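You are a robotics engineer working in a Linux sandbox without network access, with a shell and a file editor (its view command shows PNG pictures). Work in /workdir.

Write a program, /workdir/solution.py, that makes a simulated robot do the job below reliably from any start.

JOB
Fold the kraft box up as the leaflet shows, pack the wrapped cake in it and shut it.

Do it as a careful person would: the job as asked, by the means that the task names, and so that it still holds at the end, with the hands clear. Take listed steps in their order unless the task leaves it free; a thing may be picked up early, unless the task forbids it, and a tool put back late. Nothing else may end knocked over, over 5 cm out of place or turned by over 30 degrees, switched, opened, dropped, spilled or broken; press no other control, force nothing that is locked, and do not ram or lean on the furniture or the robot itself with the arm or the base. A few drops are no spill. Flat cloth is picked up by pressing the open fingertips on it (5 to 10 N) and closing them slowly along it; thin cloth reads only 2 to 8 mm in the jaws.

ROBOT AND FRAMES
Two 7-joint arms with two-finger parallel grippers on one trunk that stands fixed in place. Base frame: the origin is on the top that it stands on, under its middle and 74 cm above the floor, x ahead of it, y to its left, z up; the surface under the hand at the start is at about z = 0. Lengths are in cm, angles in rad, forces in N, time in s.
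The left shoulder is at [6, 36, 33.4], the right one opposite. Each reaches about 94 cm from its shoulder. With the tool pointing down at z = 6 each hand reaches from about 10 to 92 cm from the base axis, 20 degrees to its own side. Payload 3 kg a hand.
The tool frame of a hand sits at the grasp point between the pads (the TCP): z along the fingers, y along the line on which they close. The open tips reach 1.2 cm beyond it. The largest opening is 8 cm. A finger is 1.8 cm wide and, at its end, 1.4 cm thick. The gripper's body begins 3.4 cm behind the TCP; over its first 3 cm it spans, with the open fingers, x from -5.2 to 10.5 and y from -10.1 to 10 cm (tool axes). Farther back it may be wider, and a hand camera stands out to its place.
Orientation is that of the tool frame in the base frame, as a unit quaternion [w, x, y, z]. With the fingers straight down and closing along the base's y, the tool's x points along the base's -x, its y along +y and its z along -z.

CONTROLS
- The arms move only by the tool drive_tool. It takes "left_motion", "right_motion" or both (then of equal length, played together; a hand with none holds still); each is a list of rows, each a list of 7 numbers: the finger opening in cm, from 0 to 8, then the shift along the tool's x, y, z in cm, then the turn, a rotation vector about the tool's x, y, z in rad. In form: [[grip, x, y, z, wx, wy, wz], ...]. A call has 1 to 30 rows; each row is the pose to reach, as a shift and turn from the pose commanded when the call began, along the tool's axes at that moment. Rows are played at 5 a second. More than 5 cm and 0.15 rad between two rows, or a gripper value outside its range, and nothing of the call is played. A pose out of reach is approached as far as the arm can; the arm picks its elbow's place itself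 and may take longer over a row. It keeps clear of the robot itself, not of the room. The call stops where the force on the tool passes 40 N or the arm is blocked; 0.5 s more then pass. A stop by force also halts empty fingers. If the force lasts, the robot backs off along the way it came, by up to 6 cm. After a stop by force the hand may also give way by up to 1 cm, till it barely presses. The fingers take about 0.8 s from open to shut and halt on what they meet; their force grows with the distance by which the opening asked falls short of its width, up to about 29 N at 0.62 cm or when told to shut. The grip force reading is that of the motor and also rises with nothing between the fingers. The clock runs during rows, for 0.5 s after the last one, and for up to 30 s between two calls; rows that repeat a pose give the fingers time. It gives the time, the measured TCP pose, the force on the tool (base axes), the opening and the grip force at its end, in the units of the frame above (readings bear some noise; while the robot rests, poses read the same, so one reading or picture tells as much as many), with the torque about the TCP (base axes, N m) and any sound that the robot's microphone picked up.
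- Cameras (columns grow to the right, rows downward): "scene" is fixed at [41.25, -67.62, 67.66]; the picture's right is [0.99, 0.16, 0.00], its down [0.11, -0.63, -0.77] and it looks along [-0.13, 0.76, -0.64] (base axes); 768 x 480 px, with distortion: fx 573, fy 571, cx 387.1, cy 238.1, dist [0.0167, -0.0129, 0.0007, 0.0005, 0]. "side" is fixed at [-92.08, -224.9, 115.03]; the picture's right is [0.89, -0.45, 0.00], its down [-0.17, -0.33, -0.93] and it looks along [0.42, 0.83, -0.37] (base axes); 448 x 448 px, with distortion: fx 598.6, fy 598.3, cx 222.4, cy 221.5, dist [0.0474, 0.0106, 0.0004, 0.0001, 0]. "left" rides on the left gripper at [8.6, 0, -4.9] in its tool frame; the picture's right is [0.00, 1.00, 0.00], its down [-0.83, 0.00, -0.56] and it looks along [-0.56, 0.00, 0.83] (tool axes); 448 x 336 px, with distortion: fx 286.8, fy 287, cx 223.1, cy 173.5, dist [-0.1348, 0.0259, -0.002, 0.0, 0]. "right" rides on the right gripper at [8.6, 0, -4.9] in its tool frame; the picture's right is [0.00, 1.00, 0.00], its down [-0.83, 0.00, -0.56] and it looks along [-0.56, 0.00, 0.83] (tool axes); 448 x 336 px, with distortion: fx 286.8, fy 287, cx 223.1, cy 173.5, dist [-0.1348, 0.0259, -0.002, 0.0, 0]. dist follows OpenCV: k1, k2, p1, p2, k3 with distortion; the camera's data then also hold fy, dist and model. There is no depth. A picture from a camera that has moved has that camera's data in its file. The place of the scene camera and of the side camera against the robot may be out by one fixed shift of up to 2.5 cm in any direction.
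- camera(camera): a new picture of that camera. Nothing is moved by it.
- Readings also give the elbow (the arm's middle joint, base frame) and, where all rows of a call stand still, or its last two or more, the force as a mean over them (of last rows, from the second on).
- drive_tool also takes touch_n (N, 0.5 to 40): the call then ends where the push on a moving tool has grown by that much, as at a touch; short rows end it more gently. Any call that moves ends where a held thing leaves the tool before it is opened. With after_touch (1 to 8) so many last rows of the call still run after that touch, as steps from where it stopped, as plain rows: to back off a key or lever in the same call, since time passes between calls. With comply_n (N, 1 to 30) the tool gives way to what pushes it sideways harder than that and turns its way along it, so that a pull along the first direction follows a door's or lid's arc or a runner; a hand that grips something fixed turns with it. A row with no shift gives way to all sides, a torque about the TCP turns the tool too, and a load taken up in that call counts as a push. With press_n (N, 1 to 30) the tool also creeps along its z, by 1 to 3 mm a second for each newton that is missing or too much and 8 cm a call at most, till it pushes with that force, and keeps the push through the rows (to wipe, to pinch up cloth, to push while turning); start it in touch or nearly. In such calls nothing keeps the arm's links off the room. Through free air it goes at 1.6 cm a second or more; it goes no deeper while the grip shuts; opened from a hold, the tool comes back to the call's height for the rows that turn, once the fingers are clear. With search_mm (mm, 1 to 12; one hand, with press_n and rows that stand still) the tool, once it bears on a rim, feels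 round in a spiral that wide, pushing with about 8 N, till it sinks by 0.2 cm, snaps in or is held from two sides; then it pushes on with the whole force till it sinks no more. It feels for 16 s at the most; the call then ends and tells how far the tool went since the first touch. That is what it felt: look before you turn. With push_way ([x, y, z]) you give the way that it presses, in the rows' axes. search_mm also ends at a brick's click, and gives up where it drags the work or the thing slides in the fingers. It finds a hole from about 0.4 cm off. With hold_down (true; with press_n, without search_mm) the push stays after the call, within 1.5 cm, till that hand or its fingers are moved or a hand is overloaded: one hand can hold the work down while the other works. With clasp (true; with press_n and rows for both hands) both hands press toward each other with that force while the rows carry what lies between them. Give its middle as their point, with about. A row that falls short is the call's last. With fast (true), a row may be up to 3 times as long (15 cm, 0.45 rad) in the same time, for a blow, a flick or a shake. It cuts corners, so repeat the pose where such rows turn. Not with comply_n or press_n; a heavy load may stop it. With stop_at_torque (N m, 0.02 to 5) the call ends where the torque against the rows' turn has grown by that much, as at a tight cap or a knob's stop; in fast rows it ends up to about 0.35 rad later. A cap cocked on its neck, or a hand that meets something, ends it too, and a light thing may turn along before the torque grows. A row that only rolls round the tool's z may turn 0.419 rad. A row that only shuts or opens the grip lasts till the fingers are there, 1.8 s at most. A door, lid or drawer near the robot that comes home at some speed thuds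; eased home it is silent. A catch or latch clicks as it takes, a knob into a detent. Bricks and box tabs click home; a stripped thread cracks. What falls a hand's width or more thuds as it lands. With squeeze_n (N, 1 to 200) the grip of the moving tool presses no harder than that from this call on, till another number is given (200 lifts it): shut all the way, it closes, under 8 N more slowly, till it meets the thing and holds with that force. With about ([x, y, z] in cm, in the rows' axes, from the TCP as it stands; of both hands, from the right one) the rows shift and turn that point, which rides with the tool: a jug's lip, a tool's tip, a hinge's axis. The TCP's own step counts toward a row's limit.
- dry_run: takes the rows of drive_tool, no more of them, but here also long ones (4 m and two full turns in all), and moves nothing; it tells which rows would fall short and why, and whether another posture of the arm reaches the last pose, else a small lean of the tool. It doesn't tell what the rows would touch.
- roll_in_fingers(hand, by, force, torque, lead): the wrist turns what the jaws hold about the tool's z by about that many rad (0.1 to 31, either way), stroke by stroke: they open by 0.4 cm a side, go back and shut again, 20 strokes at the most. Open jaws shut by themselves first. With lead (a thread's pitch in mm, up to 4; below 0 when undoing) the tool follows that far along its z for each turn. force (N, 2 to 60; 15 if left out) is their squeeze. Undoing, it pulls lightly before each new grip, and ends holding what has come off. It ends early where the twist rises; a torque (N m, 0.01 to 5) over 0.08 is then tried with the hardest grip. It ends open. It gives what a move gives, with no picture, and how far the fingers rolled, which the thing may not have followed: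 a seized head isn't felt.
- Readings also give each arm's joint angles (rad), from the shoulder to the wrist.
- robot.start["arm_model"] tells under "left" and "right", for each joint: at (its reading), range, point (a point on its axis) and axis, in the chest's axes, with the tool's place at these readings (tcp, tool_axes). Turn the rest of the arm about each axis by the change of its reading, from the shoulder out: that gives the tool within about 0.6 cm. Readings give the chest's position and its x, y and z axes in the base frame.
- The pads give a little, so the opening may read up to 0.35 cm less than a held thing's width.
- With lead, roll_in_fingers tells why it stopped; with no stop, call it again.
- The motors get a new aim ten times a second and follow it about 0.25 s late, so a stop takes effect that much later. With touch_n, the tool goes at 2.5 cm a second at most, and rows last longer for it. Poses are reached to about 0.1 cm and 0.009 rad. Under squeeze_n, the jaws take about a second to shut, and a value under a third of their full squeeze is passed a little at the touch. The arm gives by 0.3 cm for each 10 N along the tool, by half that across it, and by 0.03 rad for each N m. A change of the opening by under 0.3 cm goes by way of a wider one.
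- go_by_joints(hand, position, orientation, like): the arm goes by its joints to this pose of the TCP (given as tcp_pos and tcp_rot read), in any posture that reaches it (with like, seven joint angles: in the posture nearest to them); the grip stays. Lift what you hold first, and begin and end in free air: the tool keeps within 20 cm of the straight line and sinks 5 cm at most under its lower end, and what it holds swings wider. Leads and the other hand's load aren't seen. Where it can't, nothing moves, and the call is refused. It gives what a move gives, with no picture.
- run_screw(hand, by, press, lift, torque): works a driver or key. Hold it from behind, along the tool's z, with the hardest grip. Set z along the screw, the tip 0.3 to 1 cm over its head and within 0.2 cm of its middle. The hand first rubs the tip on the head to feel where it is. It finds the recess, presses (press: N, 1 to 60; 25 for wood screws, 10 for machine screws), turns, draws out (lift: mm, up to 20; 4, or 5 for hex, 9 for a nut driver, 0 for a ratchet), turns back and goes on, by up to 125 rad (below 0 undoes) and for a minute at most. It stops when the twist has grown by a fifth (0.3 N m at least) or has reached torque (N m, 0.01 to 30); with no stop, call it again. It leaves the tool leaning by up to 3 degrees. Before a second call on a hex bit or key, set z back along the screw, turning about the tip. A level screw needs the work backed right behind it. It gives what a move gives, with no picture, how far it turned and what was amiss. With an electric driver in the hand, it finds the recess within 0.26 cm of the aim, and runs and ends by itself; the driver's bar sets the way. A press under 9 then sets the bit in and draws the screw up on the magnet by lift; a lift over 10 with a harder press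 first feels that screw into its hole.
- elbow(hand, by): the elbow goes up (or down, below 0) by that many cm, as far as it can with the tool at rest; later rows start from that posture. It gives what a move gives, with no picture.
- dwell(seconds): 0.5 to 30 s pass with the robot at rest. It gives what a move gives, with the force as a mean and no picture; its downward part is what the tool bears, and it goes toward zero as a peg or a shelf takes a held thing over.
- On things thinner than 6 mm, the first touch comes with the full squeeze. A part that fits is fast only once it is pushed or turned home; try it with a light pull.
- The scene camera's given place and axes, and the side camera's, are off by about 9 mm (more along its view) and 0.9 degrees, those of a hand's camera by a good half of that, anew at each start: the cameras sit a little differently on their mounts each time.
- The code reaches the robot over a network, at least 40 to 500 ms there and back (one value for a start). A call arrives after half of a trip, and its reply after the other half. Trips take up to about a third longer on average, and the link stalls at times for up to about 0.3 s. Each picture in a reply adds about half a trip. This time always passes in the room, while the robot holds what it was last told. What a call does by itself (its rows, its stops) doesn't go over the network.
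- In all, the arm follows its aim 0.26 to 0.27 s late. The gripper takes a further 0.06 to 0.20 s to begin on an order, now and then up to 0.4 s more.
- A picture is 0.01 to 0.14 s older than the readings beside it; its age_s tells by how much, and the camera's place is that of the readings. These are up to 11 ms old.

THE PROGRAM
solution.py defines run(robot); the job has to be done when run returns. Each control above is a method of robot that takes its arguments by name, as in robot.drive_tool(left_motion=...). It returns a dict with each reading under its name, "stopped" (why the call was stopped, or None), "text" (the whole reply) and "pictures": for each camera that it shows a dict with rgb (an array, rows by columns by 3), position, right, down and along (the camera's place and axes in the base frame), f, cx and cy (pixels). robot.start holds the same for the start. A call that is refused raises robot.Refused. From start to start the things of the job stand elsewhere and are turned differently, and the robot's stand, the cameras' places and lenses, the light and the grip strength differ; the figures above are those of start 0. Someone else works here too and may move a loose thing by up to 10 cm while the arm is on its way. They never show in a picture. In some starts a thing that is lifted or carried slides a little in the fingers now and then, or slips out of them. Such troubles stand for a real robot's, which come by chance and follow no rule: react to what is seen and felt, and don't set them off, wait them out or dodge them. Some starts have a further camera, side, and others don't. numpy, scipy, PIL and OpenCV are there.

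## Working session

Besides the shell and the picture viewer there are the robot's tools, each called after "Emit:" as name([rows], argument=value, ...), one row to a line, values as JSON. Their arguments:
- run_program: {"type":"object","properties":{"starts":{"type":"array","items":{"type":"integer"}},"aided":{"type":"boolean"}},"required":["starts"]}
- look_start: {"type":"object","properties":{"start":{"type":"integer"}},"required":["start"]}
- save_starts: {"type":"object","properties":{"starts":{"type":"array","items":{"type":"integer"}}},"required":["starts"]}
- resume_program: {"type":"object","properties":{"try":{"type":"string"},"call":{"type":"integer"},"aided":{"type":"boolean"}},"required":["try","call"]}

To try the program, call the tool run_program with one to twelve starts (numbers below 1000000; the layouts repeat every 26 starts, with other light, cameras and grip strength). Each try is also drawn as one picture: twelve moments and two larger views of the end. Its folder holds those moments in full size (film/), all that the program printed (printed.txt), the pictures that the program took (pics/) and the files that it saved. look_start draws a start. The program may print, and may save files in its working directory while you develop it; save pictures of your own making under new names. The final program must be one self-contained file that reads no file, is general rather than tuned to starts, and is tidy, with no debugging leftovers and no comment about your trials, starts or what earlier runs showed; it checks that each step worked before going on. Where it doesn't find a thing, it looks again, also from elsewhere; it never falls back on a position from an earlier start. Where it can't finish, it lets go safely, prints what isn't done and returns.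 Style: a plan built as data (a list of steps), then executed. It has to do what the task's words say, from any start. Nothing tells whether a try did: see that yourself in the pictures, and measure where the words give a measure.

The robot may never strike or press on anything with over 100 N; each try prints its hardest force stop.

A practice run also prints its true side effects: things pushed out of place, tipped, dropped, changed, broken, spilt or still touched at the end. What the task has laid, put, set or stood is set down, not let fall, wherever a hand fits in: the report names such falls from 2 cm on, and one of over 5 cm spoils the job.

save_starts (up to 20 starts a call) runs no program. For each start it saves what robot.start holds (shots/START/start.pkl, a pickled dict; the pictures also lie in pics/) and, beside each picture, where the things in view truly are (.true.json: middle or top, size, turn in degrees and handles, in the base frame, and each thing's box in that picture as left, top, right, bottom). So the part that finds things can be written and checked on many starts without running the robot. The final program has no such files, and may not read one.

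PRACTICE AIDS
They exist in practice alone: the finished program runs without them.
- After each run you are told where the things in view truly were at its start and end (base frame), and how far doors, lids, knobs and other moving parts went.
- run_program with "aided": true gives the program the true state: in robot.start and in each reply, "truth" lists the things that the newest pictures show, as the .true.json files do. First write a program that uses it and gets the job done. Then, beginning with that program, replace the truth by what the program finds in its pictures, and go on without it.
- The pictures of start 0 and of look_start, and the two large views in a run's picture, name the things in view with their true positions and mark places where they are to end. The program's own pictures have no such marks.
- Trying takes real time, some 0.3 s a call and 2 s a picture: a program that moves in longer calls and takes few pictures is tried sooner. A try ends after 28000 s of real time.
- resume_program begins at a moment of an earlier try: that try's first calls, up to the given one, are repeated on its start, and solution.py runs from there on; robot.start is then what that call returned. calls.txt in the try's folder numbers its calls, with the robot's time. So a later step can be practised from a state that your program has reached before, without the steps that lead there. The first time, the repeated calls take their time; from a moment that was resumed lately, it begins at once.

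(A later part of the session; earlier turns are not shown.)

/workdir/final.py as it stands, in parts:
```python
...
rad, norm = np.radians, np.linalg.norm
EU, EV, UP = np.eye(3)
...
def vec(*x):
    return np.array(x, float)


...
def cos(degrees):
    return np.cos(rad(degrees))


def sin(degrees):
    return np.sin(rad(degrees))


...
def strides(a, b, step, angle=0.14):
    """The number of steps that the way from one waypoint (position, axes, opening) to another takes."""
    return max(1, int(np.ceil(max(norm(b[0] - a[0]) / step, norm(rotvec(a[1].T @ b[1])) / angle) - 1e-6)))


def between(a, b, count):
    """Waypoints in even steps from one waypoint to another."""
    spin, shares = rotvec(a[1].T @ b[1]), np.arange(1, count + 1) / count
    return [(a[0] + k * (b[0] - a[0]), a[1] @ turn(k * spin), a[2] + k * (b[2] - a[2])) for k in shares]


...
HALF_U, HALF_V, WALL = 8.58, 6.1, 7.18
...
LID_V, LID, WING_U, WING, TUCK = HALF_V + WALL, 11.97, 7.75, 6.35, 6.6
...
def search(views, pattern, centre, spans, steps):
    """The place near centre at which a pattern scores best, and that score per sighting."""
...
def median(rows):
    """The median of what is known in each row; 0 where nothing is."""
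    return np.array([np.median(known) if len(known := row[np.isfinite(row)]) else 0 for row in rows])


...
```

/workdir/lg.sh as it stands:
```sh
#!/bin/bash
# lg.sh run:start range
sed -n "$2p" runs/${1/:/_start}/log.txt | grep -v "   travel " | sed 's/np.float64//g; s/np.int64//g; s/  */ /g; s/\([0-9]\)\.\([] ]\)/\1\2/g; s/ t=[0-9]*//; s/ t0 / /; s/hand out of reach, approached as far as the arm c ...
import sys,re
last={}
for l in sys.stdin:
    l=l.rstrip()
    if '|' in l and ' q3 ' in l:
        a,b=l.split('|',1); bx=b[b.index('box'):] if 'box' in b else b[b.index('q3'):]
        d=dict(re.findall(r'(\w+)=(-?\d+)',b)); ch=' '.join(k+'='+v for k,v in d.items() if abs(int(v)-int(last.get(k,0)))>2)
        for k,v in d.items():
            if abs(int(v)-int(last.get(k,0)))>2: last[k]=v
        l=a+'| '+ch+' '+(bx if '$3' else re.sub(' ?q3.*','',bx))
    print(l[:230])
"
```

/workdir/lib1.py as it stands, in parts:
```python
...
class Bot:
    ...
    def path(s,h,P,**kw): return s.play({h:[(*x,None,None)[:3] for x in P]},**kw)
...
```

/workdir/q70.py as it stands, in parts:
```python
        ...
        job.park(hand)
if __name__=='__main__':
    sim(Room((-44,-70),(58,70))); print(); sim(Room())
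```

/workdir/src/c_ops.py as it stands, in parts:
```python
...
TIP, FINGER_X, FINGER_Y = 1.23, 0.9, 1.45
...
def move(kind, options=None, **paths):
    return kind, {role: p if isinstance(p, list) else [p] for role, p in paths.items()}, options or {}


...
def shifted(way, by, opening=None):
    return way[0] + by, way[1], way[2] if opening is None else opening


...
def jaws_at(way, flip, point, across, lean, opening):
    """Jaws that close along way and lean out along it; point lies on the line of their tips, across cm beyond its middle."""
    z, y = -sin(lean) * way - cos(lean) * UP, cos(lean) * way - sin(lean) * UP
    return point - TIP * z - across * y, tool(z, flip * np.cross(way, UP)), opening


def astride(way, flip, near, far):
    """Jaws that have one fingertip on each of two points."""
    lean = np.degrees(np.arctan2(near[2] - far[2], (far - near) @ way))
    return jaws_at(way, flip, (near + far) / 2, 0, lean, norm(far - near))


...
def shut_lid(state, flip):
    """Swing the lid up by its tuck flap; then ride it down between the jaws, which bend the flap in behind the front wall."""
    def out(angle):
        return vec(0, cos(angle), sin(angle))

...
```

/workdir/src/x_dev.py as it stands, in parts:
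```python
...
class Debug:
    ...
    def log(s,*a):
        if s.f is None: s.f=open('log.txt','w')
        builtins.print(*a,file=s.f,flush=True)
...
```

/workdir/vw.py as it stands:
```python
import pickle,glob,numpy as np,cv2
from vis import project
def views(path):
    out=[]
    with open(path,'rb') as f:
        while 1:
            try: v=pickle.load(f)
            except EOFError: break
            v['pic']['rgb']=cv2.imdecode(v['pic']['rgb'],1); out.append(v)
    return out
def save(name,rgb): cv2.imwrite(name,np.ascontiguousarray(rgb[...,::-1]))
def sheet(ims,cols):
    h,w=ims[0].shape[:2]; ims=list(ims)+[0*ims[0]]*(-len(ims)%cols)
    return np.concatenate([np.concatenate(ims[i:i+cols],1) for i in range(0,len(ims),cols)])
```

```bash
cd /workdir && cat > q72.py <<'E'
import glob,re,sys,os
for d in sorted(glob.glob('runs/0[6789]*_start*')):
    if d[5:8] not in sys.argv[1:] or not os.path.exists(d+'/log.txt'): continue
    L=open(d+'/log.txt').read().split('\n'); out=[]; on=False
    for i,l in enumerate(L):
        if l.startswith('CK'): on='shut_lid' in l
        if on and re.match(r' *\d+ enter',l):
            seq=[]
            for k in L[i:i+18]:
                if not re.match(r' *\d+ (enter|go|wait|touch|feel)',k): 
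                    if 'fits' in k or 'FAILED' in k: break
                    continue
                g=dict(re.findall(r'(\w+)=(-?\d+)',k.split('|')[1])); b=re.search(r'box \[ *(\S+) +(\S+) +(\S+)',k)
                seq.append('%s/%s/%s(%s)'%(g.get('B',''),g.get('L',0),g.get('T','?'),b[2] if b else ''))
            out.append(l.split()[2]+' '+' '.join(seq))
    if out: print(d[5:].replace('_start',':'),out[0])
E
python3 q72.py 073 078; ./lg.sh 078:183 548,580 | cut -c1-200; ./lg.sh 078:185 466,497 | cut -c1-200
```

```text
073:130 r 86/-88/54(0.2) 86/-88/54(0.2) 86/18/68(0.2) 86/44/111(0.1) 86/44/112(0.1) 86/59/111(0.1) 86/67/108(-0.1) /84/94(0.6) /95/84(0.8) /95/84(0.8) /95/84(0.8)
073:132 l 86/-86/59(0.2) 86/-86/59(0.2) 86/-26/143(0.2) 86/-60/?(0.2) 86/-61/?(0.2) 86/-61/?(0.2) 86/-61/?(0.2) 86/-61/?(0.2) 86/-61/?(0.2) 86/-61/?(0.2) 86/0/?(0.2)
073:134 l 84/-83/54(0.2) 84/-83/54(0.2) 84/23/64(0.2) 84/48/109(0.2) 84/48/109(0.2) 84/62/109(0.1) 85/63/109(0.1) 91/57/91(1.8) 91/56/95(2.) 91/56/94(2.) /34/64(2.)
073:137 l 84/-84/54(0.3) 84/-84/54(0.3) 84/21/69(0.3) 84/46/110(0.3) 84/46/110(0.3) 84/61/110(0.3) 84/68/106(0.2) /86/91(1.2) /97/82(1.3) /97/82(1.2) /97/82(1.2)
073:141 r 86/-85/55(0.3) 86/-85/55(0.3) 86/18/71(0.3) 86/43/113(0.2) 86/43/113(0.2) 86/59/112(0.2) 86/67/110(0.1) /84/94(1.9) /95/84(1.9) /95/84(1.9) /95/84(1.9)
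073:142 l 86/-87/56(0.2) 86/-87/56(0.2) 86/19/70(0.2) 86/45/111(0.2) 86/44/111(0.2) 86/60/111(0.1) 86/67/108(0.) /85/93(1.5) /95/85(1.5) /95/85(1.5) /95/85(1.5)
073:146 l 85/-85/55(0.1) 85/-85/55(0.1) 85/20/69(0.1) 85/43/110(0.1) 85/43/109(0.1) 85/60/110(0.1) 85/68/104(0.) /85/93(0.8) /96/83(0.9) /96/83(0.9) /96/83(0.9)
073:147 l 84/-84/55(0.1) 84/-84/55(0.1) 84/21/65(0.1) 84/46/106(0.1) 84/46/106(0.1) 84/60/110(0.1) 84/69/102(-0.2) 85/85/92(1.) 85/97/82(1.2) 85/97/82(1.2) 85/97/82(1.2)
073:150 r 86/-85/55(0.) 86/-85/55(0.) 86/18/70(0.) 86/43/111(0.) 86/43/111(0.) 86/58/111(0.) 86/66/105(-0.3) /84/94(-0.1) /95/84(-0.1) /95/84(-0.1) /95/84(-0.1)
073:152 l 84/-84/55(0.1) 84/-84/55(0.1) 84/21/70(0.2) 84/46/109(0.2) 84/46/109(0.2) 84/61/110(0.2) 85/71/107(-0.1) /87/91(0.) /96/84(0.) /96/84(0.) /96/84(0.)
073:155 l 84/-83/54(0.1) 84/-83/54(0.1) 84/23/67(0.1) 84/48/110(0.1) 84/48/110(0.1) 84/63/109(0.1) 84/72/100(-0.4) /89/90(-0.2) /97/82(-0.2) /97/82(-0.2) /97/82(-0.2)
078:183 r 85/-83/54(0.3) 85/-83/54(0.3) 85/21/68(0.3) 85/51/94(-1.2) 85/51/94(-1.2) /67/90(-1.2) /73/80(-1.5) /87/55(-1.5) /89/34(-1.5) /89/37(-1.5) /44/44(-1.5)
078:184 l 84/-83/54(0.4) 84/-83/54(0.4) 84/21/67(0.4) 84/46/111(0.4) 84/46/111(0.4) 84/60/112(0.4) 84/68/108(0.2) /86/92(0.9) /96/83(0.9) /96/83(0.9) /96/83(0.9)
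078:185 r 85/-84/54(0.8) 85/-84/54(0.8) 85/19/72(0.8) /56/83(-2.2) /56/83(-2.2) /70/80(-2.2) /76/68(-2.3) /88/52(-2.2) /89/38(-2.2) /89/38(-2.2) /44/46(-2.2)
078:188 r 84/-84/56(0.1) 84/-84/56(0.1) 84/22/68(0.1) 84/48/108(0.1) 84/48/108(0.1) 84/63/108(-0.) 84/71/103(-0.2) /88/91(0.1) /97/83(0.1) /97/83(0.1) /97/83(0.1)
078:190 l 86/-86/56(0.5) 86/-86/56(0.5) 86/16/73(0.5) 86/42/113(0.5) 86/42/113(0.5) 86/58/114(0.5) 86/66/112(0.4) /82/94(2.3) /95/84(2.5) /95/84(2.5) /95/84(2.5)
078:191 l 84/-85/56(0.1) 84/-85/56(0.1) 84/20/69(0.2) 84/45/108(0.2) 84/45/108(0.2) 84/60/109(0.2) 84/68/107(0.1) /84/93(2.2) /98/82(2.2) /98/82(2.2) /98/82(2.2)
078:195 r 85/-84/54(0.1) 85/-84/54(0.1) 85/22/66(0.2) 85/46/109(0.2) 85/47/109(0.2) 85/61/109(0.2) 84/69/104(-0.1) /86/92(1.2) /96/83(1.3) /96/83(1.2) /96/83(1.2)
078:196 r 88/-86/56(0.) 88/-86/56(0.) 88/16/73(0.) 88/43/112(0.) 88/43/112(0.) 88/58/112(0.) 88/66/110(-0.1) /83/95(1.6) /92/88(1.7) /92/88(1.7) /92/88(1.7)
078:197 l 84/-85/55(-0.1) 84/-85/55(-0.1) 84/22/66(0.1) 84/48/106(0.1) 84/48/106(0.1) 84/62/108(0.1) 84/70/101(-0.3) /88/90(1.3) /97/82(1.3) /97/82(1.3) /97/82(1.3)
078:200 r 84/-84/55(0.) 84/-84/55(0.) 84/22/67(0.) 84/47/109(0.) 84/47/109(0.) 84/62/109(0.) 84/69/105(-0.1) /86/91(1.3) /97/82(1.4) /97/82(1.4) /97/82(1.4)
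078:203 r 86/-86/55(0.2) 86/-86/55(0.2) 86/20/68(0.2) 86/46/111(0.2) 86/46/111(0.2) 86/59/111(0.2) 86/67/108(0.1) /84/93(1.3) /95/85(1.4) /95/85(1.4) /95/85(1.4)
078:205 r 87/-84/55(0.1) 87/-84/55(0.1) 87/19/70(0.1) 87/44/111(-0.) 87/44/111(-0.) 87/64/109(-0.1) 87/68/105(-0.3) /85/93(1.2) /94/86(1.3) /94/86(1.3) /94/86(1.3)
 fits find *5.66/0.92 4.44/0.82 5.63/0.93 sd 0.18 err [0.18 0.12 0.43]
 fits find *6.76/0.96 5.38/0.86 6.70/0.95 sd 0.16 err [0.21 0.06 0.6 ] rbe-6
CK 720 shut_lid {'tuck': 54, 'front': 89, ('front ear', 1): 90, ('front ear', -1): 90, 'back': 86, 'lid': -86, ('back ear', 1): 90, ('back ear', -1): 90, ('outer', -1): 90, ('top', -1): 90, ('inner', 
== right (1,) spare 2.6 [(('left', ('tuck', -1, 25, -1)), array([ 31., 9., 206]))]
 fits find *7.33/0.84 sd 0.28 err [0.1 0 0.58]
 room here 2.5
 tray 0.00/0.00 [ -2 -75.7 -198.1]
 cake 0.89 [-0.01 -0.11 0.42]
 lies 6.4 3.2
 fits glance *3.47/0.92 sd 0.42 err [0.16 0.29 0.63]
736 enter r [-0 32.5 13.9] F [-1 -0 1] g=7.99 | B=85 lbe=90 li=92 lw=92 lo=90 lt=87 L=-83 rbe=90 ri=92 rw=94 rt=87 T=54 box [0.2 0.3 0.6]
737 go r [-0.1 28.4 8.5] F [-0 1 0] g=7.99 | ro=90 box [0.2 0.3 0.6]
739 go r [ 0.2 2.6 18.7] F [ 0 0 -0] g=7.99 | F=90 L=21 T=68 box [0.2 0.3 0.6]
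740 go r [ 0 -0.9 13.6] F [0 1 1] g=6.09 | lfe=90 L=51 rfe=90 T=94 box [ 0.1 -1.2 0.6]
741 wait r [ 0 -0.9 13.7] F [-2 -1 1] g=6.08 |  box [ 0.1 -1.2 0.6]
742 go r [ 0 -2.6 11.2] F [-1 -1 -0] g=6.06 | L=67 T=90 box [ 0.1 -1.2 0.6]
743 go r [ 0.1 -2.4 10.7] F [-0 -2 0] g=6.02 | L=73 T=80 box [ 0.1 -1.5 -0.4]
744 go r [-0 -5.1 9.7] F [-0 2 0] g=8.00 | L=87 T=55 box [ 0.1 -1.5 -0.4]
 ?? arms 18.7 2/21 | l body 16.1 #32 at [-9 23 60] q [-0.43 -0.89 0 2.75 -0 1.28 -0.43] | r body 9.5 #24 at [19 9 30] q [ 0.9 0.44 0.23 2.19 -0.2 0.54 0.83]
745 touch r [ 0.1 -5.7 9 ] F [ 1 -0 2] g=8.00 | T=34 box [ 0.1 -1.5 -0.4]
746 wait r [ 0 -5.7 9 ] F [ 2 -0 2] g=8.00 | T=37 box [ 0.1 -1.5 -0.4]
747 go r [-0.1 -6.2 17.6] F [-1 -0 0] g=8.00 | L=44 T=44 box [ 0.1 -1.5 -0.4]
 fits find 2.60/0.52 0.02/0.28 0.22/0.27 2.12/0.32 *4.24/0.96 4.13/0.86 sd 0.36 err [ 0.11 0.18 -0.26] rw-9
FAILED the fold has not taken
 fits glance *7.62/0.86 sd 0.10 err [-0.04 -0.22 0.56]
571 take1 r [-0.1 -5.9 6.5] F [-0 -0 2] g=0.19 | B=85 F=90 lbe=90 lfe=90 li=92 lo=90 lt=88 L=-84 rbe=90 rfe=90 ri=92 ro=90 rt=87 box [-0 -0.2 0.6]
576 take3 r [ 0 -6.1 6.3] F [-0 -1 -0] g=0.15 |  box [-0.3 -0 -0.4]
 mend 2.9 bow 0.2 [ 0.2 -0.01 -0.19 0 0.19 -0.01 -0.14]
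579 slid r [ 0 -6.1 6.4] F [1 1 0] g=0.15 |  box [-0.2 -0 0.7]
 fits find *6.74/0.87 sd 0.25 err [-0.07 0.08 -0.41]
 room here 4.6
 tray 0.00/0.00 [ 7.1 -41.6 -193.3]
 cake 0.89 [-0.02 -0.25 0.27]
 lies 6.8 2.9
 fits glance *3.39/0.89 sd 0.40 err [ 0.04 0.76 -0.5 ]
590 enter r [-0.2 32.1 13.9] F [-0 -0 1] g=7.98 | lw=94 rw=93 T=54 box [ 0 0.8 -0.5]
591 go r [ 0 28.2 8.4] F [ 0 0 -0] g=7.98 |  box [ 0 0.8 -0.5]
593 go r [ 0.1 2.6 18.6] F [-1 0 0] g=7.98 | L=19 T=72 box [ 0 0.8 -0.5]
594 go r [-0 -0.8 13.5] F [-0 -1 2] g=6.00 | L=56 T=83 box [ 0.1 -2.2 -0.5]
595 wait r [-0 -0.8 13.5] F [ 0 -0 0] g=6.00 |  box [ 0.1 -2.2 -0.5]
596 go r [ 0 -2.5 11 ] F [-1 -0 1] g=5.99 | L=70 T=80 box [ 0.1 -2.2 -0.5]
597 go r [-0 -2.3 10.5] F [ 1 1 -0] g=5.99 | L=76 T=68 box [ 0.2 -2.3 -0.5]
598 go r [ 0 -5.2 9.4] F [ 0 -0 0] g=8.00 | L=88 T=52 box [ 0.1 -2.2 -0.5]
 ?? arms 24.2 2/21 | l body 16.0 #32 at [-9 23 60] q [-0.43 -0.89 0 2.75 -0 1.28 -0.44] | r body 14.1 #24 at [23 5 30] q [ 0.99 0.37 0.02 2.29 -0.04 0.49 0.81]
599 touch r [ 0 -5.5 9 ] F [-0 -0 1] g=8.00 | T=38 box [ 0.1 -2.2 -0.5]
600 wait r [ 0 -5.5 9 ] F [-0 -2 2] g=7.99 |  box [ 0.1 -2.2 -0.5]
601 go r [ 0.2 -6.1 17.6] F [ 2 -0 0] g=7.99 | L=44 T=46 box [ 0.1 -2.2 -0.5]
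 fits find 2.46/0.55 0.16/0.16 0.62/0.24 2.77/0.52 *3.77/0.93 3.66/0.84 sd 0.45 err [-0.05 0.09 -0.39]
FAILED the fold has not taken
```

```bash
cd /workdir && sed -n 1,176p src/a_geo.py; grep -n "def jaws_at" -B2 -A22 src/c_ops.py
```

```text
import re
from contextlib import suppress
from functools import partial
from itertools import dropwhile, groupby, product

import cv2
import numpy as np
from scipy import ndimage, optimize, sparse
from scipy.linalg import block_diag
from scipy.sparse.csgraph import dijkstra
from scipy.spatial import cKDTree
from scipy.spatial.transform import Rotation

rad, norm = np.radians, np.linalg.norm
EU, EV, UP = np.eye(3)
SIDE = {'left': 1, 'right': -1}
OTHER = {'left': 'right', 'right': 'left'}


class Failed(Exception):
    """A step did not do what it should."""


class Blocked(Failed):
    """There is no room for a move."""


class Refused(Failed):
    """The robot did not take a call."""


# ---------------------------------------------------------------- geometry

def vec(*x):
    return np.array(x, float)


def unit(v):
    return v / np.maximum(norm(v, axis=-1, keepdims=True), 1e-9)


def dot(a, b):
    return (a * b).sum(-1, keepdims=True)


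def cos(degrees):
    return np.cos(rad(degrees))


def sin(degrees):
    return np.sin(rad(degrees))


def wrap(angle):
    return (angle + np.pi) % (2 * np.pi) - np.pi


def turn(rotvec):
    return Rotation.from_rotvec(rotvec).as_matrix()


def rotvec(R):
    return Rotation.from_matrix(R).as_rotvec()


def yawed(yaw):
    c, s, o = np.cos(yaw), np.sin(yaw), np.zeros_like(yaw)
    return np.stack([c, -s, o, s, c, o, o, o, o + 1], -1).reshape(np.shape(yaw) + (3, 3))


def tool(z, x):
    """Tool axes with the fingers along z and the camera on the side of x."""
    z = unit(np.asarray(z, float))
    x = unit(x - z * (x @ z))
    return np.c_[x, np.cross(z, x), z]


def placed(place, points):
    """Points of a thing that stands at place (x, y, yaw), in the base frame; place may be an array."""
    return points @ np.swapaxes(yawed(place[..., 2]), -1, -2) + (place * [1, 1, 0])[..., None, :]


def posed(place, p, R):
    """A tool pose given in the frame of a thing at place, in the base frame."""
    Z = yawed(place[..., 2])
    return Z @ p + place * [1, 1, 0], Z @ R


def strides(a, b, step, angle=0.14):
    """The number of steps that the way from one waypoint (position, axes, opening) to another takes."""
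    return max(1, int(np.ceil(max(norm(b[0] - a[0]) / step, norm(rotvec(a[1].T @ b[1])) / angle) - 1e-6)))


def between(a, b, count):
    """Waypoints in even steps from one waypoint to another."""
    spin, shares = rotvec(a[1].T @ b[1]), np.arange(1, count + 1) / count
    return [(a[0] + k * (b[0] - a[0]), a[1] @ turn(k * spin), a[2] + k * (b[2] - a[2])) for k in shares]


def apart(a, b):
    """How far two places of the box are from each other, at about its walls."""
    return norm([*(a - b)[:2], 12 * wrap(a[2] - b[2])])


def around(corners, step):
    """Points along a closed outline, at most step apart."""
    corners = np.asarray(corners, float)
    return np.concatenate([np.linspace(a, b, int(np.ceil(norm(b - a) / step)), endpoint=False)
                           for a, b in zip(corners, np.roll(corners, -1, 0))])


def rect(u0, u1, v0, v1):
    return [(u0, v0), (u1, v0), (u1, v1), (u0, v1)]


# ---------------------------------------------------------------- the card
# Box frame: the middle of the base, u to the right, v toward the lid, z up.

CARD = 0.2
HALF_U, HALF_V, WALL = 8.58, 6.1, 7.18
EAR_U, TOP, INNER = 8.33, 0.48, 7.0
LID_V, LID, WING_U, WING, TUCK = HALF_V + WALL, 11.97, 7.75, 6.35, 6.6
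TRAY, CAKE, LEAFLET = vec(13, 19, 1.2), vec(5.6, 12.5, 4.6), vec(42, 19.3, 26.5)
CAKE_GRIP, TRAY_FLOOR = 4.15, 0.4


def cut_panels():
    """Each panel of the flat blank: its parent, a point on its crease, its way out, its outline."""
    tuck_v, top_u = LID_V + LID, HALF_U + WALL
    tuck = [(7.35, 0), (7.35, 4.9), (6.8, 6.15), (5.5, TUCK + 0.1)]
    panels = {
        'base': (None, None, None, rect(-HALF_U, HALF_U, -HALF_V, HALF_V)),
        'front': ('base', -HALF_V * EV, -EV, rect(-EAR_U, EAR_U, -LID_V, -HALF_V)),
        'back': ('base', HALF_V * EV, EV, rect(-EAR_U, EAR_U, HALF_V, LID_V)),
        'lid': ('back', LID_V * EV, EV, rect(-WING_U, WING_U, LID_V, tuck_v)),
        'tuck': ('lid', tuck_v * EV, EV, [(s * u, tuck_v + v) for s in (1, -1) for u, v in tuck[::s]])}
    ear = [(EAR_U, 6.3), (14, 6.3), (14, 11.5), (11.7, 12.9), (EAR_U, 13.1)]
    wing = [(WING_U, 13.5), (10, 14.1), (12, 15.6), (14.15, 18.4), (14.15, 22.5), (WING_U, 24.9)]
    inner = [(top_u + TOP + u, v) for u, v in ((0, -5.9), (INNER, -5.55), (INNER, 5.55), (0, 5.9))]
    for s in (1, -1):
        for name, parent, crease, outline in (
                ('front ear', 'front', EAR_U, [(u, -v) for u, v in ear]),
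                ('back ear', 'back', EAR_U, ear),
                ('wing', 'lid', WING_U, wing),
                ('outer', 'base', HALF_U, rect(HALF_U, top_u, -HALF_V, HALF_V)),
                ('top', ('outer', s), top_u, rect(top_u, top_u + TOP, -HALF_V, HALF_V)),
                ('inner', ('top', s), top_u + TOP, inner)):
            panels[name, s] = (parent, s * crease * EU, s * EU, [(s * u, v) for u, v in outline])
    return panels


PANELS = cut_panels()


def hinged(angles):
    """Turn and shift of every panel from its flat place, for crease angles in degrees."""
    frames = {}
    for name, (parent, crease, way, _) in PANELS.items():
        R, t = np.eye(3), CARD / 2 * UP
        if parent:
            R, t = frames[parent]
            bend = turn(np.cross(way, UP) * rad(angles.get(name, 0)))
            R, t = R @ bend, t + R @ (crease - bend @ crease)
        frames[name] = R, t
    return frames


def folded(angles):
    """Corners of every panel in the box frame."""
    return {name: np.pad(PANELS[name][3], ((0, 0), (0, 1))) @ R.T + t for name, (R, t) in hinged(angles).items()}


def card_points(*states):
    """Points along the card's edges, in all of the given states of its creases."""
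    points = np.concatenate([around(c, 2.5) for angles in states for c in folded(angles).values()])
    return points[np.unique(np.round(points / 2.0), axis=0, return_index=True)[1]]
120-
121-
122:def jaws_at(way, flip, point, across, lean, opening):
123-    """Jaws that close along way and lean out along it; point lies on the line of their tips, across cm beyond its middle."""
124-    z, y = -sin(lean) * way - cos(lean) * UP, cos(lean) * way - sin(lean) * UP
125-    return point - TIP * z - across * y, tool(z, flip * np.cross(way, UP)), opening
126-
127-
128-def astride(way, flip, near, far):
129-    """Jaws that have one fingertip on each of two points."""
130-    lean = np.degrees(np.arctan2(near[2] - far[2], (far - near) @ way))
131-    return jaws_at(way, flip, (near + far) / 2, 0, lean, norm(far - near))
132-
133-
134-def leave(nose, angle):
135-    return move('go', work=[nose(a, 4.5) for a in np.linspace(angle - 20, angle / 2 - 15, 4)] + [nose(angle / 2 - 5, 11, 10)])
136-
137-
138-def lift_flap(state, name, share, flip, how, overhang):
139-    """Hold the blank down and push a flap upright with the side of the fingers. They get under its edge
140-    where it juts out over the table or is raised already; else they first draw it up by pushing on it."""
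141-    _, crease, way, _ = PANELS[name]
142-    edge, goal, along = (WALL, 105, 6 * share) if name == 'front' else (TUCK, 112, 4.4 * share)
143-    hold_turn, hold_lean, hold_flip, off = how
144-    off *= -way[1]
```

```bash
cd /workdir && which gcc cc g++ clang tcc; python3 -c "import numba" 2>&1 | tail -1; python3 -c "import mujoco" 2>&1 | tail -1; grep -n "^TIP\|FINGER_Y" src/c_ops.py | head -3; sed -n 1,60p src/c_ops.py; ./lg.sh 073:132 500,560 | grep -A14 "enter l" | tail -32 | cut -c1-150
```

```text
ModuleNotFoundError: No module named 'numba'
7:TIP, FINGER_X, FINGER_Y = 1.23, 0.9, 1.45
80:    return vec(u, v, CARD) - R @ vec(0, FINGER_Y, TIP), R, 0
251:    again = [jaws(inner(o, h, 5), -3.5 - FINGER_Y, 40, 7) for o, h in ((45, 85), (58, 110), (68, 132))]


# ---------------------------------------------------------------- the folds, as data
# A fold is a list of moves in the box frame. A move is (kind, paths, options); paths gives each of the
# roles 'work' and 'hold' its waypoints (position, axes, opening).

TIP, FINGER_X, FINGER_Y = 1.23, 0.9, 1.45
BOTH = 1, -1
EARS = list(product(('front ear', 'back ear'), BOTH))
FOOTING = rect(-6, 6, -4, 4)
PINCHES = {'front': [(0, 0, 1), (0, 0, -1), (1, 30, 1), (-1, 30, 1)],
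           'tuck': [(0, 0, 1), (0, 0, -1), (1, 25, 1), (-1, 25, 1), (1, 25, -1), (-1, 25, -1)]}
PRESSES = [(u, v, yaw) for u, v in ((0, 0), (0, 19), (0, -9.5), (12, 0), (-12, 0), (19.5, 0), (-19.5, 0))
           for yaw in (0, 90, 180, 270)]
# Ways to hold the blank down beside the working hand: turn, lean, side of the camera, sideways shift.
STAYS = sorted({(s * yaw, lean, flip, s * off) for s in BOTH for yaw, lean, flips, off in (
    (0, 10, BOTH, 0), (0, 25, BOTH, 0), (0, 40, [-1], 0), (30, 10, BOTH, 0), (30, 40, [-1], 0),
    (30, 40, [-1], -3.5), (55, 25, BOTH, 0), (55, 25, [1], -3.5)) for flip in flips})


def move(kind, options=None, **paths):
    return kind, {role: p if isinstance(p, list) else [p] for role, p in paths.items()}, options or {}


def pause(seconds):
    return move('wait', dict(seconds=seconds))


def fold(moves, states, after, grasp=None, ground=FOOTING, void=(), mishaps=(), trust=0.04):
    """states: the crease angles that the card passes through; after: those it ends with, or else mishaps;
    grasp: how the other hand holds the box meanwhile; ground, void: points that must and must not be over the table;
    trust: how much it counts for the outcome that the moves went through."""
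    ground, void = (np.array([(*point[:2], 0) for point in points], float) for points in (ground, void))
    return dict(moves=moves, states=states, after=after, grasp=grasp, ground=ground, void=void, mishaps=mishaps, trust=trust)


def rest(angle):
    """The angle that a crease springs back to."""
    return round(0.62 * (angle - 10))


def shifted(way, by, opening=None):
    return way[0] + by, way[1], way[2] if opening is None else opening


def backed(way, by, opening=None):
    return shifted(way, -by * way[1][:, 2], opening)


def on_panel(angles, name, point, z, x, opening=0):
    """A waypoint that is fixed to a panel; point, z and x are given as the blank lies flat."""
    R, t = hinged(angles)[name]
    return R @ point + t, R @ tool(z, x), opening


def chain(back, pitch, heading):
    """Crease angles from the slopes of the back wall, the lid and the tuck flap."""
    return {'back': back, 'lid': pitch - back, 'tuck': heading - pitch}


623 enter l [-18.3 11 11.5] F [ 0 0 -0] g=0.01 | lfe=90 box [ 0.2 -0.2 -0.3]
624 go l [-5.1 10.9 9.9] F [-1 1 1] g=0.01 | lw=159 box [-0.2 -0.1 -1.3]
625 wait l [-5.1 10.8 9.9] F [-1 1 -0] g=0.01 |  box [-0.2 -0.1 -1.3]
626 go l [-12.2 9.8 19.2] F [ 0 -0 -1] g=0.01 | lw=92 box [-0.2 -0.1 -1.3]
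 fits find *2.93/0.90 2.52/0.81 2.56/0.81 sd 0.19 err [-0.05 -0.17 0.02] rw+17
CK 630 fold_wing {'front': 89, 'tuck': 58, ('front ear', 1): 90, ('front ear', -1): 90, 'back': 85, 'lid': -83, ('back ear', 1): 90, ('back ear', -1):
== right ((-1, 25, 1), 1, -1) spare 1.6 [(('right', ('tuck', 1, 25, 1)), array([ 22., -20., 587])), (('left', ('front', 0, 0, -1)), array([ 22., -8., 
 tray 0.81/0.89 [ 10.8 18 -85.7]
 cake 0.10 [ 1.72 60.13 82.33]
 fits find *4.45/0.84 sd 0.64 err [ 0.11 0.11 -0.33] rw+17
 fits find 7.63/0.76 *7.63/0.76 sd 0.19 err [-0.04 0.23 0.3 ]
 fits glance *6.70/0.83 sd 0.39 err [-0.03 0.03 0.39]
648 take1 l [-0 -6 6.1] F [-1 1 0] g=0.19 | F=89 rfe=90 box [-0 -0.1 0.4]
653 take3 l [ 0 -6.2 6.4] F [ 0 0 -2] g=0.19 |  box [-0.1 0.1 0.4] t1
 mend 3.6 bow 0.2 [-0.3 -0.01 0.27 -0 -0.28 -0.01 0.21]which: no gcc in (/usr/local/sbin:/usr/local/bin:/usr/sbin:/usr/bin:/sbin:/bin)
which: no cc in (/usr/local/sbin:/usr/local/bin:/usr/sbin:/usr/bin:/sbin:/bin)
which: no g++ in (/usr/local/sbin:/usr/local/bin:/usr/sbin:/usr/bin:/sbin:/bin)
which: no clang in (/usr/local/sbin:/usr/local/bin:/usr/sbin:/usr/bin:/sbin:/bin)
which: no tcc in (/usr/local/sbin:/usr/local/bin:/usr/sbin:/usr/bin:/sbin:/bin)
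```

```bash
cd /workdir && cat > lidsim.py <<'E'
from vb import *
def rows_of(moves):
    """(v,z,lean,opening) at 5 Hz, with the move's index"""
    out=[]; at=None
    for k,(kind,paths,o) in enumerate(moves):
        if kind=='wait': out+=[(at,k)]*int(5*o['seconds']+2); continue
        if at is None: at=paths['work'][0]; out.append((at,k)); continue
        step=o.get('step',0.25 if kind=='touch' else 4); n=0
        for w in paths['work']:
            for r in between(at,w,strides(at,w,step)):
                n+=1; d=norm(r[0]-out[-1][0][0])
                if kind in('feel','touch') and d>0.5: out.append((between(out[-1][0],r,2)[0],k))
                out.append((r,k))
                if n%30==0: out+=[(r,k)]*4
            at=w
        out+=[(at,k)]*4
    X=np.array([(p[1],p[2],np.arctan2(-R[1,2],-R[2,2]),min(g,8)) for (p,R,g),_ in out]); return X,np.array([k for _,k in out])
def params(n,seed=0,tuck=(53,57),lid=(-86,-83),err=0.6,mu=(0.6,1.5),k=(6,12),mt=(0.25,0.45)):
    r=np.random.default_rng(seed); U=lambda a:r.uniform(*a,n)
    return dict(tuck=U(tuck),lid=U(lid),x=U((-err,err)),mu=U(mu),k=U(k),mt=U(mt),back=U((84,88)),dz=U((-0.1,0.1)),tau=U((1.5,2.5)))
def perp(a): return np.stack([-a[...,1],a[...,0]],-1)
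def simulate(moves,P,sub=8,iters=5,until=None):
    X,K=rows_of(moves); n=len(P['x']); dt=0.2/sub; o=lambda a:np.stack([np.cos(a),np.sin(a)],-1)
    w=rad(P['back']); H0=vec(HALF_V,0.1)+WALL*o(w); q=np.c_[P['x'],w+rad(P['lid']),rad(P['tuck'])]
    def grav(q): return np.c_[0*q[:,0],-(0.112*6+0.04*LID)*np.cos(q[:,1])-0.13*np.cos(q[:,1]+q[:,2]),-0.13*np.cos(q[:,1]+q[:,2])]
    kk=np.c_[P['k']*1.05,P['k']]; rest=np.c_[q[:,1]-w,q[:,2]]-grav(q)[:,1:]/kk
    def hand(x):
        z=vec(-np.sin(x[2]),-np.cos(x[2])); y=vec(np.cos(x[2]),-np.sin(x[2])); c=x[:2]
        F=np.array([[c+s*(x[3]/2+a)*y+b*z for a,b in ((0.05,-3.4),(0.05,1.18),(1.4,1.18),(3.6,-3.4))] for s in (-1,1)])
        return F,np.array([c-10*y-3.4*z,c+10*y-3.4*z])
    # contacts: (point owner, segment owner); owners 0 hand, 1 box, 2 lid, 3 tuck
    po=np.array([0]*8+[3]*7+[2]*7+[3,1]); so=np.array([2]*4+[3]*4+[0]*14+[1,3]); m=len(po)
    mu=np.where((po==0)|(so==0),P['mu'][:,None],0.4); mu[:,[14,21]]=0.5
    S=np.zeros((n,m)); sb=np.zeros(n); kn=60.; kt=40.; out=[]; xprev=X[0]; C=vec(0.01,0.3,0.1)/dt; HF=np.zeros(n)
    def geom(q,x):
        F,palm=hand(x); up=np.c_[0*q[:,0],P['dz']]; F=F[None]+up[:,None,None]; palm=palm[None]+up[:,None]
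        H=H0+np.c_[q[:,0],0*q[:,0]]; Cn=H+LID*o(q[:,1]); T=Cn+TUCK*o(q[:,1]+q[:,2]); W0=np.c_[q[:,0]-HALF_V,0*q[:,0]]; W1=W0+vec(0,WALL+0.1)
        tips=F[:,:,1:3].reshape(n,4,2); fa=np.concatenate([F[:,:,:3].reshape(n,6,2),palm[:,:1]],1); fb=np.concatenate([F[:,:,1:].reshape(n,6,2),palm[:,1:]],1)
        rp=lambda a,k:np.repeat(a[:,None],k,1)
        return (np.concatenate([tips,tips,rp(T,7),rp(Cn,7),rp(T,1),rp(W1,1)],1),np.concatenate([rp(H,4),rp(Cn,4),fa,fa,rp(W0,1),rp(Cn,1)],1),
                np.concatenate([rp(Cn,4),rp(T,4),fb,fb,rp(W1,1),rp(T,1)],1),H,Cn)
    for i in range(1,len(X)):
        for j in range(sub):
            x=X[i-1]+(X[i]-X[i-1])*(j+1)/sub
            Pt,A,B,H,Cn=geom(q,xprev); Pt2,A2,B2,_,_=geom(q,x); xprev=x
            d=B-A; t=np.clip(((Pt-A)*d).sum(-1)/(d*d).sum(-1),0,1)[...,None]; sep=Pt-A-t*d; dist=norm(sep,axis=-1); nrm=sep/np.maximum(dist,1e-9)[...,None]; tan=perp(nrm)
            dh=(Pt2-Pt)-((A2-A)*(1-t)+(B2-B)*t)
            def jac(own): return np.stack([np.broadcast_to(vec(1,0),Pt.shape)*(own>=1)[:,None],perp(Pt-H[:,None])*(own>=2)[:,None],perp(Pt-Cn[:,None])*(own>=3)[:,None]],-1)
            J=jac(po)-jac(so); Jn=(nrm[...,None]*J).sum(2); Jt=(tan[...,None]*J).sum(2)
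            g0=dist-0.2+(nrm*dh).sum(-1); s0=S+(tan*dh).sum(-1)
            f0=grav(q); f0[:,1:]-=kk*(np.c_[q[:,1]-w,q[:,2]]-rest); stop=q[:,1]>rad(182.5); f0[:,1]-=3000*stop*(q[:,1]-rad(182.5))
            K0=np.zeros((n,3,3)); K0[:,[0,1,2],[0,1,2]]=C+np.c_[0*w,kk[:,0]+3000*stop,kk[:,1]]
            dq=np.zeros((n,3)) if i+j==1 else dq*0.9; ext=((po==0)*-1.+(so==0)*1.)
            for it in range(iters):
                g=g0+(Jn*dq[:,None]).sum(-1); s=s0+(Jt*dq[:,None]).sum(-1); act=g<0
                Nf=-kn*g*act; Ns=Nf if i+j==1 else (Ns+np.minimum(Nf,2*Ns+1))/2
                ke=np.minimum(kt,mu*Ns*(g<0.01)/np.maximum(abs(s),1e-9))
                down=-(ext*(Ns*nrm[...,1]-ke*s*tan[...,1])).sum(1); kb=np.minimum(100,P['mt']*np.maximum(2.6+down,0.5)/np.maximum(abs(sb+dq[:,0]),1e-9))
                Km=K0+np.swapaxes(Jn*(kn*act)[...,None],1,2)@Jn+np.swapaxes(Jt*ke[...,None],1,2)@Jt; Km[:,0,0]+=kb
                f=f0-((kn*act*g0)[...,None]*Jn+(ke*s0)[...,None]*Jt).sum(1); f[:,0]-=kb*sb
                dq=np.linalg.solve(Km,f[...,None])[...,0]; dq/=np.maximum(1,(abs(dq)*[1,14,6.6]).max(1)/0.18)[:,None]
            S=(s0+(Jt*dq[:,None]).sum(-1))*ke/kt; sb=(sb+dq[:,0])*kb/100; q=q+dq; HF=np.maximum(HF,Ns.max(1))
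            th=np.c_[q[:,1]-w,q[:,2]]; tg=0.64*np.sign(th)*np.maximum(abs(th)-rad(10),0); go=(abs(th-rest)>rad(8))&((tg-rest)*(th-rest)>0)
            rest+=go*(tg-rest)*dt/P['tau'][:,None]
        if i==len(X)-1 or K[i+1]!=K[i]:
            out.append(np.c_[np.degrees(q[:,1]-w),np.degrees(q[:,2]),q[:,0]-P['x'],HF,Ns[:,:4].sum(1),Ns[:,4:8].sum(1)]); HF=HF*0
            if K[i]==until: break
    return np.array(out),q
def inside(q): return (HALF_V+0.6+LID*np.cos(q[:,1])+TUCK*np.cos(q[:,1]+q[:,2])>-HALF_V-0.1)&(q[:,1]>rad(170))&(q[:,2]<rad(115))
def report(name,moves,P,**o):
    R,q=simulate(moves,P,**o); ok=inside(q)
    print('%-10s ok %.2f |'%(name,ok.mean()),' '.join('%.0f/%.0f(%.1f)'%tuple(np.median(r[:,:3],0)) for r in R),'| F %.0f'%np.percentile(R[...,3].max(0),90),flush=True); return R,ok
def out_(a): return vec(0,cos(a),sin(a))
def on_lid(pitch,f): return vec(0,HALF_V,0.1)+WALL*out_(85)+(LID-f)*out_(pitch)+0.1*out_(pitch-90)
def on_tuck(pitch,bend,r,off=0.0): return on_lid(pitch,0)-0.1*out_(pitch-90)+r*out_(pitch+bend)+(0.1+off)*out_(pitch+bend-90)
def shove(pitch,bend,r,lean): return jaws_at(EV,1,on_tuck(pitch,bend,r,FINGER_Y/2*abs(sin(pitch+bend+lean))),-4-FINGER_Y/2,lean,8)
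def ride(pitch,bend,f,r): return astride(EV,1,on_tuck(pitch,bend,r),on_lid(pitch,f))
def push(pitch,f,lean): return jaws_at(EV,1,on_lid(pitch,f),4,lean,8)
def slowly(*w,step=0.7): return move('go',dict(step=step),work=list(w))
if __name__=='__main__':
    st={'back':85,'lid':-84,'tuck':55}; old=shut_lid(st,1)['moves'][1:-2]
    t=time.time(); P=params(150); R,ok=report('old',old,P); print(time.time()-t)
    for k in P: print(k,'%.2f'%np.corrcoef(P[k],ok)[0,1],end='; ')
    sw=[shove(p,57+p/10,np.interp(p,[0,70,106],[3.6,3.8,4.6]),max(25,40-p/3)) for p in range(2,107,13)]
    new=[move('go',work=shifted(sw[0],2.5*EV)),slowly(*sw,step=0.35)]+old[2:]; print(); report('r4.6',new,P)
    report('old 59',old,params(150,tuck=(58,61)))
E
python3 lidsim.py
```

```text
old        ok 0.21 | 23/61(-0.0) 49/102(0.5) 49/101(0.6) 66/96(1.1) 71/90(1.3) 86/60(0.3) 97/58(-0.1) | F 14
3.649703025817871
tuck -0.10; lid -0.16; x 0.23; mu -0.31; k -0.18; mt 0.29; back -0.19; dz 0.40; tau -0.12; 
r4.6       ok 0.21 | 23/61(-0.0) 50/101(0.6) 50/100(0.7) 67/94(1.1) 71/88(1.5) 87/59(0.3) 97/48(-0.0) | F 13
old 59     ok 0.26 | 21/66(-0.0) 47/106(0.0) 47/105(0.0) 64/103(0.4) 70/99(0.5) 86/92(-0.2) 96/65(-0.3) | F 13
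```

```bash
cd /workdir && python3 q72.py 075 069 070 072 | cut -c1-190
```

```text
069:55 r 84/-85/55(0.) 84/-85/55(0.) 84/21/67(0.1) 84/46/108(0.) 84/46/108(0.) 84/61/109(0.) 84/68/104(-0.1) /86/91(0.7) /97/82(0.7) /97/82(0.7) /97/82(0.7)
069:56 l 86/-84/54(0.5) 86/-84/54(0.5) 86/19/70(0.5) 86/45/114(0.4) 86/45/114(0.4) 86/57/115(0.4) 86/65/117(0.4) /84/94(0.6) /94/85(0.6) /94/85(0.6) /94/85(0.6)
069:58 l 84/-83/55(0.6) 84/-83/55(0.6) 84/19/73(0.6) 84/46/114(0.6) 84/46/114(0.6) 84/58/115(0.6) 84/66/113(0.6) /85/93(2.1) /97/82(2.2) /97/82(2.2) /97/82(2.2)
069:63 l 85/-83/56(0.3) 85/-83/56(0.3) 85/19/71(0.3) 85/44/112(0.3) 85/44/112(0.3) 85/58/113(0.3) 85/66/110(0.3) /85/94(0.3) /95/84(0.3) /95/85(0.3) /95/85(0.3)
069:67 l 86/-86/56(0.1) 86/-86/56(0.1) 86/20/69(0.1) 86/46/110(0.1) 86/46/110(0.1) 86/60/112(0.1) 86/67/108(-0.) /84/94(1.9) /96/84(2.) /96/84(2.) /96/84(2.)
069:71 r 86/-85/56(0.3) 86/-85/56(0.3) 86/19/71(0.3) 86/46/111(0.2) 86/46/111(0.2) 86/60/113(0.2) 86/68/110(0.1) /85/93(0.8) /95/85(0.8) /95/85(0.8) /95/85(0.8)
069:73 r 85/-88/56(0.) 85/-88/56(0.) 85/19/70(0.1) 85/45/109(0.1) 85/45/109(0.1) 85/61/108(0.) 85/68/102(-0.3) /86/92(1.3) /95/84(1.4) /95/84(1.4) /95/84(1.4)
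069:79 r 85/-84/56(0.6) 85/-84/56(0.6) 85/17/74(0.6) 85/43/116(0.6) 85/43/115(0.6) 85/59/115(0.5) 85/66/113(0.6) 85/83/94(2.4) /96/84(2.5) /96/84(2.5) /96/84(2.5)
070:100 l 84/-84/56(0.1) 84/-84/56(0.1) 84/22/68(0.1) 84/46/110(0.1) 84/46/110(0.1) 84/62/110(0.1) 84/69/107(-0.) /87/91(1.) /97/82(1.) /98/82(1.) /98/82(1.)
070:101 r 85/-84/56(0.6) 85/-84/56(0.6) 85/17/76(0.6) 85/45/115(0.6) 85/45/115(0.6) 85/62/117(0.8) 85/69/111(0.3) /87/92(0.6) /95/84(0.6) /95/84(0.6) /95/84(0.6)
070:103 r 84/-85/56(-0.) 84/-85/56(-0.) 84/21/71(0.1) 84/47/109(0.1) 84/47/109(0.1) 84/62/109(0.1) 84/71/99(-0.5) /88/90(0.3) /97/82(0.3) /97/82(0.3) /97/82(0.3)
070:80 l 84/-85/56(0.3) 84/-85/56(0.3) 84/21/69(0.3) 84/46/110(0.3) 84/46/110(0.3) 84/61/111(0.3) 84/71/105(-0.1) /87/91(1.3) /97/83(1.3) /97/83(1.3) /97/83(1.3)
070:85 l 84/-83/56(-0.) 84/-83/56(-0.) 84/21/69(0.) 84/46/108(0.) 84/46/108(0.) 84/62/109(0.) 84/71/99(-0.4) 84/88/90(0.9) /98/82(1.) /98/82(1.) /98/82(1.)
070:90 l 86/-86/55(0.) 86/-86/55(0.) 87/19/68(0.) 87/46/111(0.) 87/46/111(0.) 87/59/112(0.) /68/102(-0.6) /86/93(-0.6) /95/85(-0.6) /95/85(-0.6) /95/85(-0.6)
070:92 l 84/-84/55(0.7) 84/-84/55(0.7) 84/19/72(0.7) 84/45/114(0.6) 84/45/114(0.6) 84/59/114(0.6) 84/67/110(0.4) /84/93(2.1) /97/82(2.2) /97/82(2.1) /97/82(2.1)
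070:95 l 84/-84/54(1.1) 84/-84/54(1.1) 84/15/77(1.1) 84/42/118(1.) 84/42/118(1.) 84/59/115(0.6) 84/66/113(0.5) 85/86/92(1.7) 86/96/83(1.8) 86/96/83(1.8) 86/96/83(1.8)
072:104 l 85/-85/55(0.7) 85/-85/55(0.7) 85/17/73(0.7) 85/43/115(0.7) 85/43/115(0.7) 85/58/115(0.7) 85/65/115(0.6) 85/83/94(2.6) /96/83(2.7) /96/83(2.7) /96/83(2.7)
072:108 r 85/-82/55(0.1) 85/-82/55(0.1) 85/22/66(0.1) 85/46/108(0.1) 85/46/108(0.1) 85/62/108(0.1) 85/69/107(-0.) /85/92(1.2) /97/83(1.3) /97/83(1.3) /97/83(1.3)
072:115 l 84/-83/56(0.4) 84/-83/56(0.4) 84/18/73(0.4) 84/44/112(0.4) 84/44/112(0.4) 84/60/112(0.4) 84/67/111(0.4) 84/85/92(1.8) 86/96/83(2.) 86/96/83(2.) 86/96/83(2.)
072:120 r 84/-84/55(-0.) 84/-84/55(-0.) 84/22/66(-0.) 84/47/106(-0.) 84/47/106(-0.) 84/62/108(-0.) 84/69/101(-0.3) /85/93(1.2) /97/82(1.2) /97/82(1.2) /97/82(1.2)
072:126 l 84/-82/55(0.2) 84/-82/55(0.2) 84/22/67(0.2) 84/46/111(0.2) 84/46/110(0.2) 84/61/110(0.2) 84/68/108(0.2) /85/92(2.) /97/82(2.) /97/82(2.) /97/82(2.)
072:78 r 85/-84/55(0.3) 85/-84/55(0.3) 85/20/71(0.3) 85/45/112(0.3) 85/45/112(0.2) 85/60/112(0.2) 85/67/108(0.) /83/94(2.1) /96/83(2.2) /96/83(2.2) /96/83(2.2)
072:80 l 85/-84/55(0.6) 85/-84/55(0.6) 85/20/69(0.6) 85/46/113(0.5) 85/46/113(0.5) 85/60/114(0.5) 85/67/115(0.6) /86/93(0.8) /94/86(0.8) /94/86(0.8) /94/86(0.8)
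072:85 l 84/-84/56(0.1) 84/-84/56(0.1) 84/20/72(0.1) 84/46/110(0.1) 84/46/109(0.1) 84/62/111(0.1) 84/69/107(-0.1) /87/91(1.3) /97/82(1.3) /97/82(1.3) /97/82(1.3)
072:94 r 85/-82/54(0.2) 85/-82/54(0.2) 85/21/65(0.2) 85/45/108(0.2) 85/44/108(0.2) 84/61/107(-0.) 84/67/102(-0.2) /84/93(1.4) /97/82(1.5) /97/82(1.5) /97/82(1.5)
075:157 r /-84/56(0.2) /-84/56(0.2)
075:158 l 84/-83/55(-0.) 84/-83/55(-0.)
075:159 l /-87/56(0.2) /-87/56(0.2)
075:161 r 86/-85/54(0.2) 86/-85/54(0.2) 86/16/76(0.2) 86/52/92(-1.5) 86/52/92(-1.5) /67/89(-1.5) /73/83(-1.5) /87/56(-1.5) /90/36(-1.5) /90/33(-1.5) /44/47(-1.5)
075:164 l 84/-84/56(0.3) 84/-84/56(0.3) 84/16/78(0.3) 84/46/109(0.3) 84/46/109(0.3) 84/61/110(0.3) 84/69/104(0.) /87/91(0.7) /97/82(0.7) /97/82(0.7) /97/82(0.7)
075:165 r 84/-83/55(0.2) 84/-83/55(0.2)
075:166 l 84/-85/56(0.2) 84/-85/56(0.2)
075:169 l 84/-84/54(0.3) 84/-84/54(0.3) 85/18/74(0.3) 85/52/94(-0.9) 85/52/94(-0.9) /67/93(-1.1) /73/86(-1.1) /87/54(-1.1) /90/37(-1.) /90/36(-1.1) /45/46(-1.)
075:171 l 88/-86/54(0.) 88/-86/54(0.) 88/17/73(0.) /53/83(-2.2) /53/82(-2.2) /68/84(-2.3) /74/74(-2.3) /87/55(-2.3) /88/38(-2.3) /88/38(-2.3) /43/45(-2.3)
075:174 l /-84/55(0.) /-84/55(0.)
075:175 r 86/-83/54(0.) 86/-83/54(0.) 86/18/70(0.) 86/52/88(-1.9) 86/52/88(-1.9) /66/85(-1.9) /73/73(-2.2) /87/49(-2.1) /89/24(-2.) /89/24(-2.) /44/41(-2.)
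```

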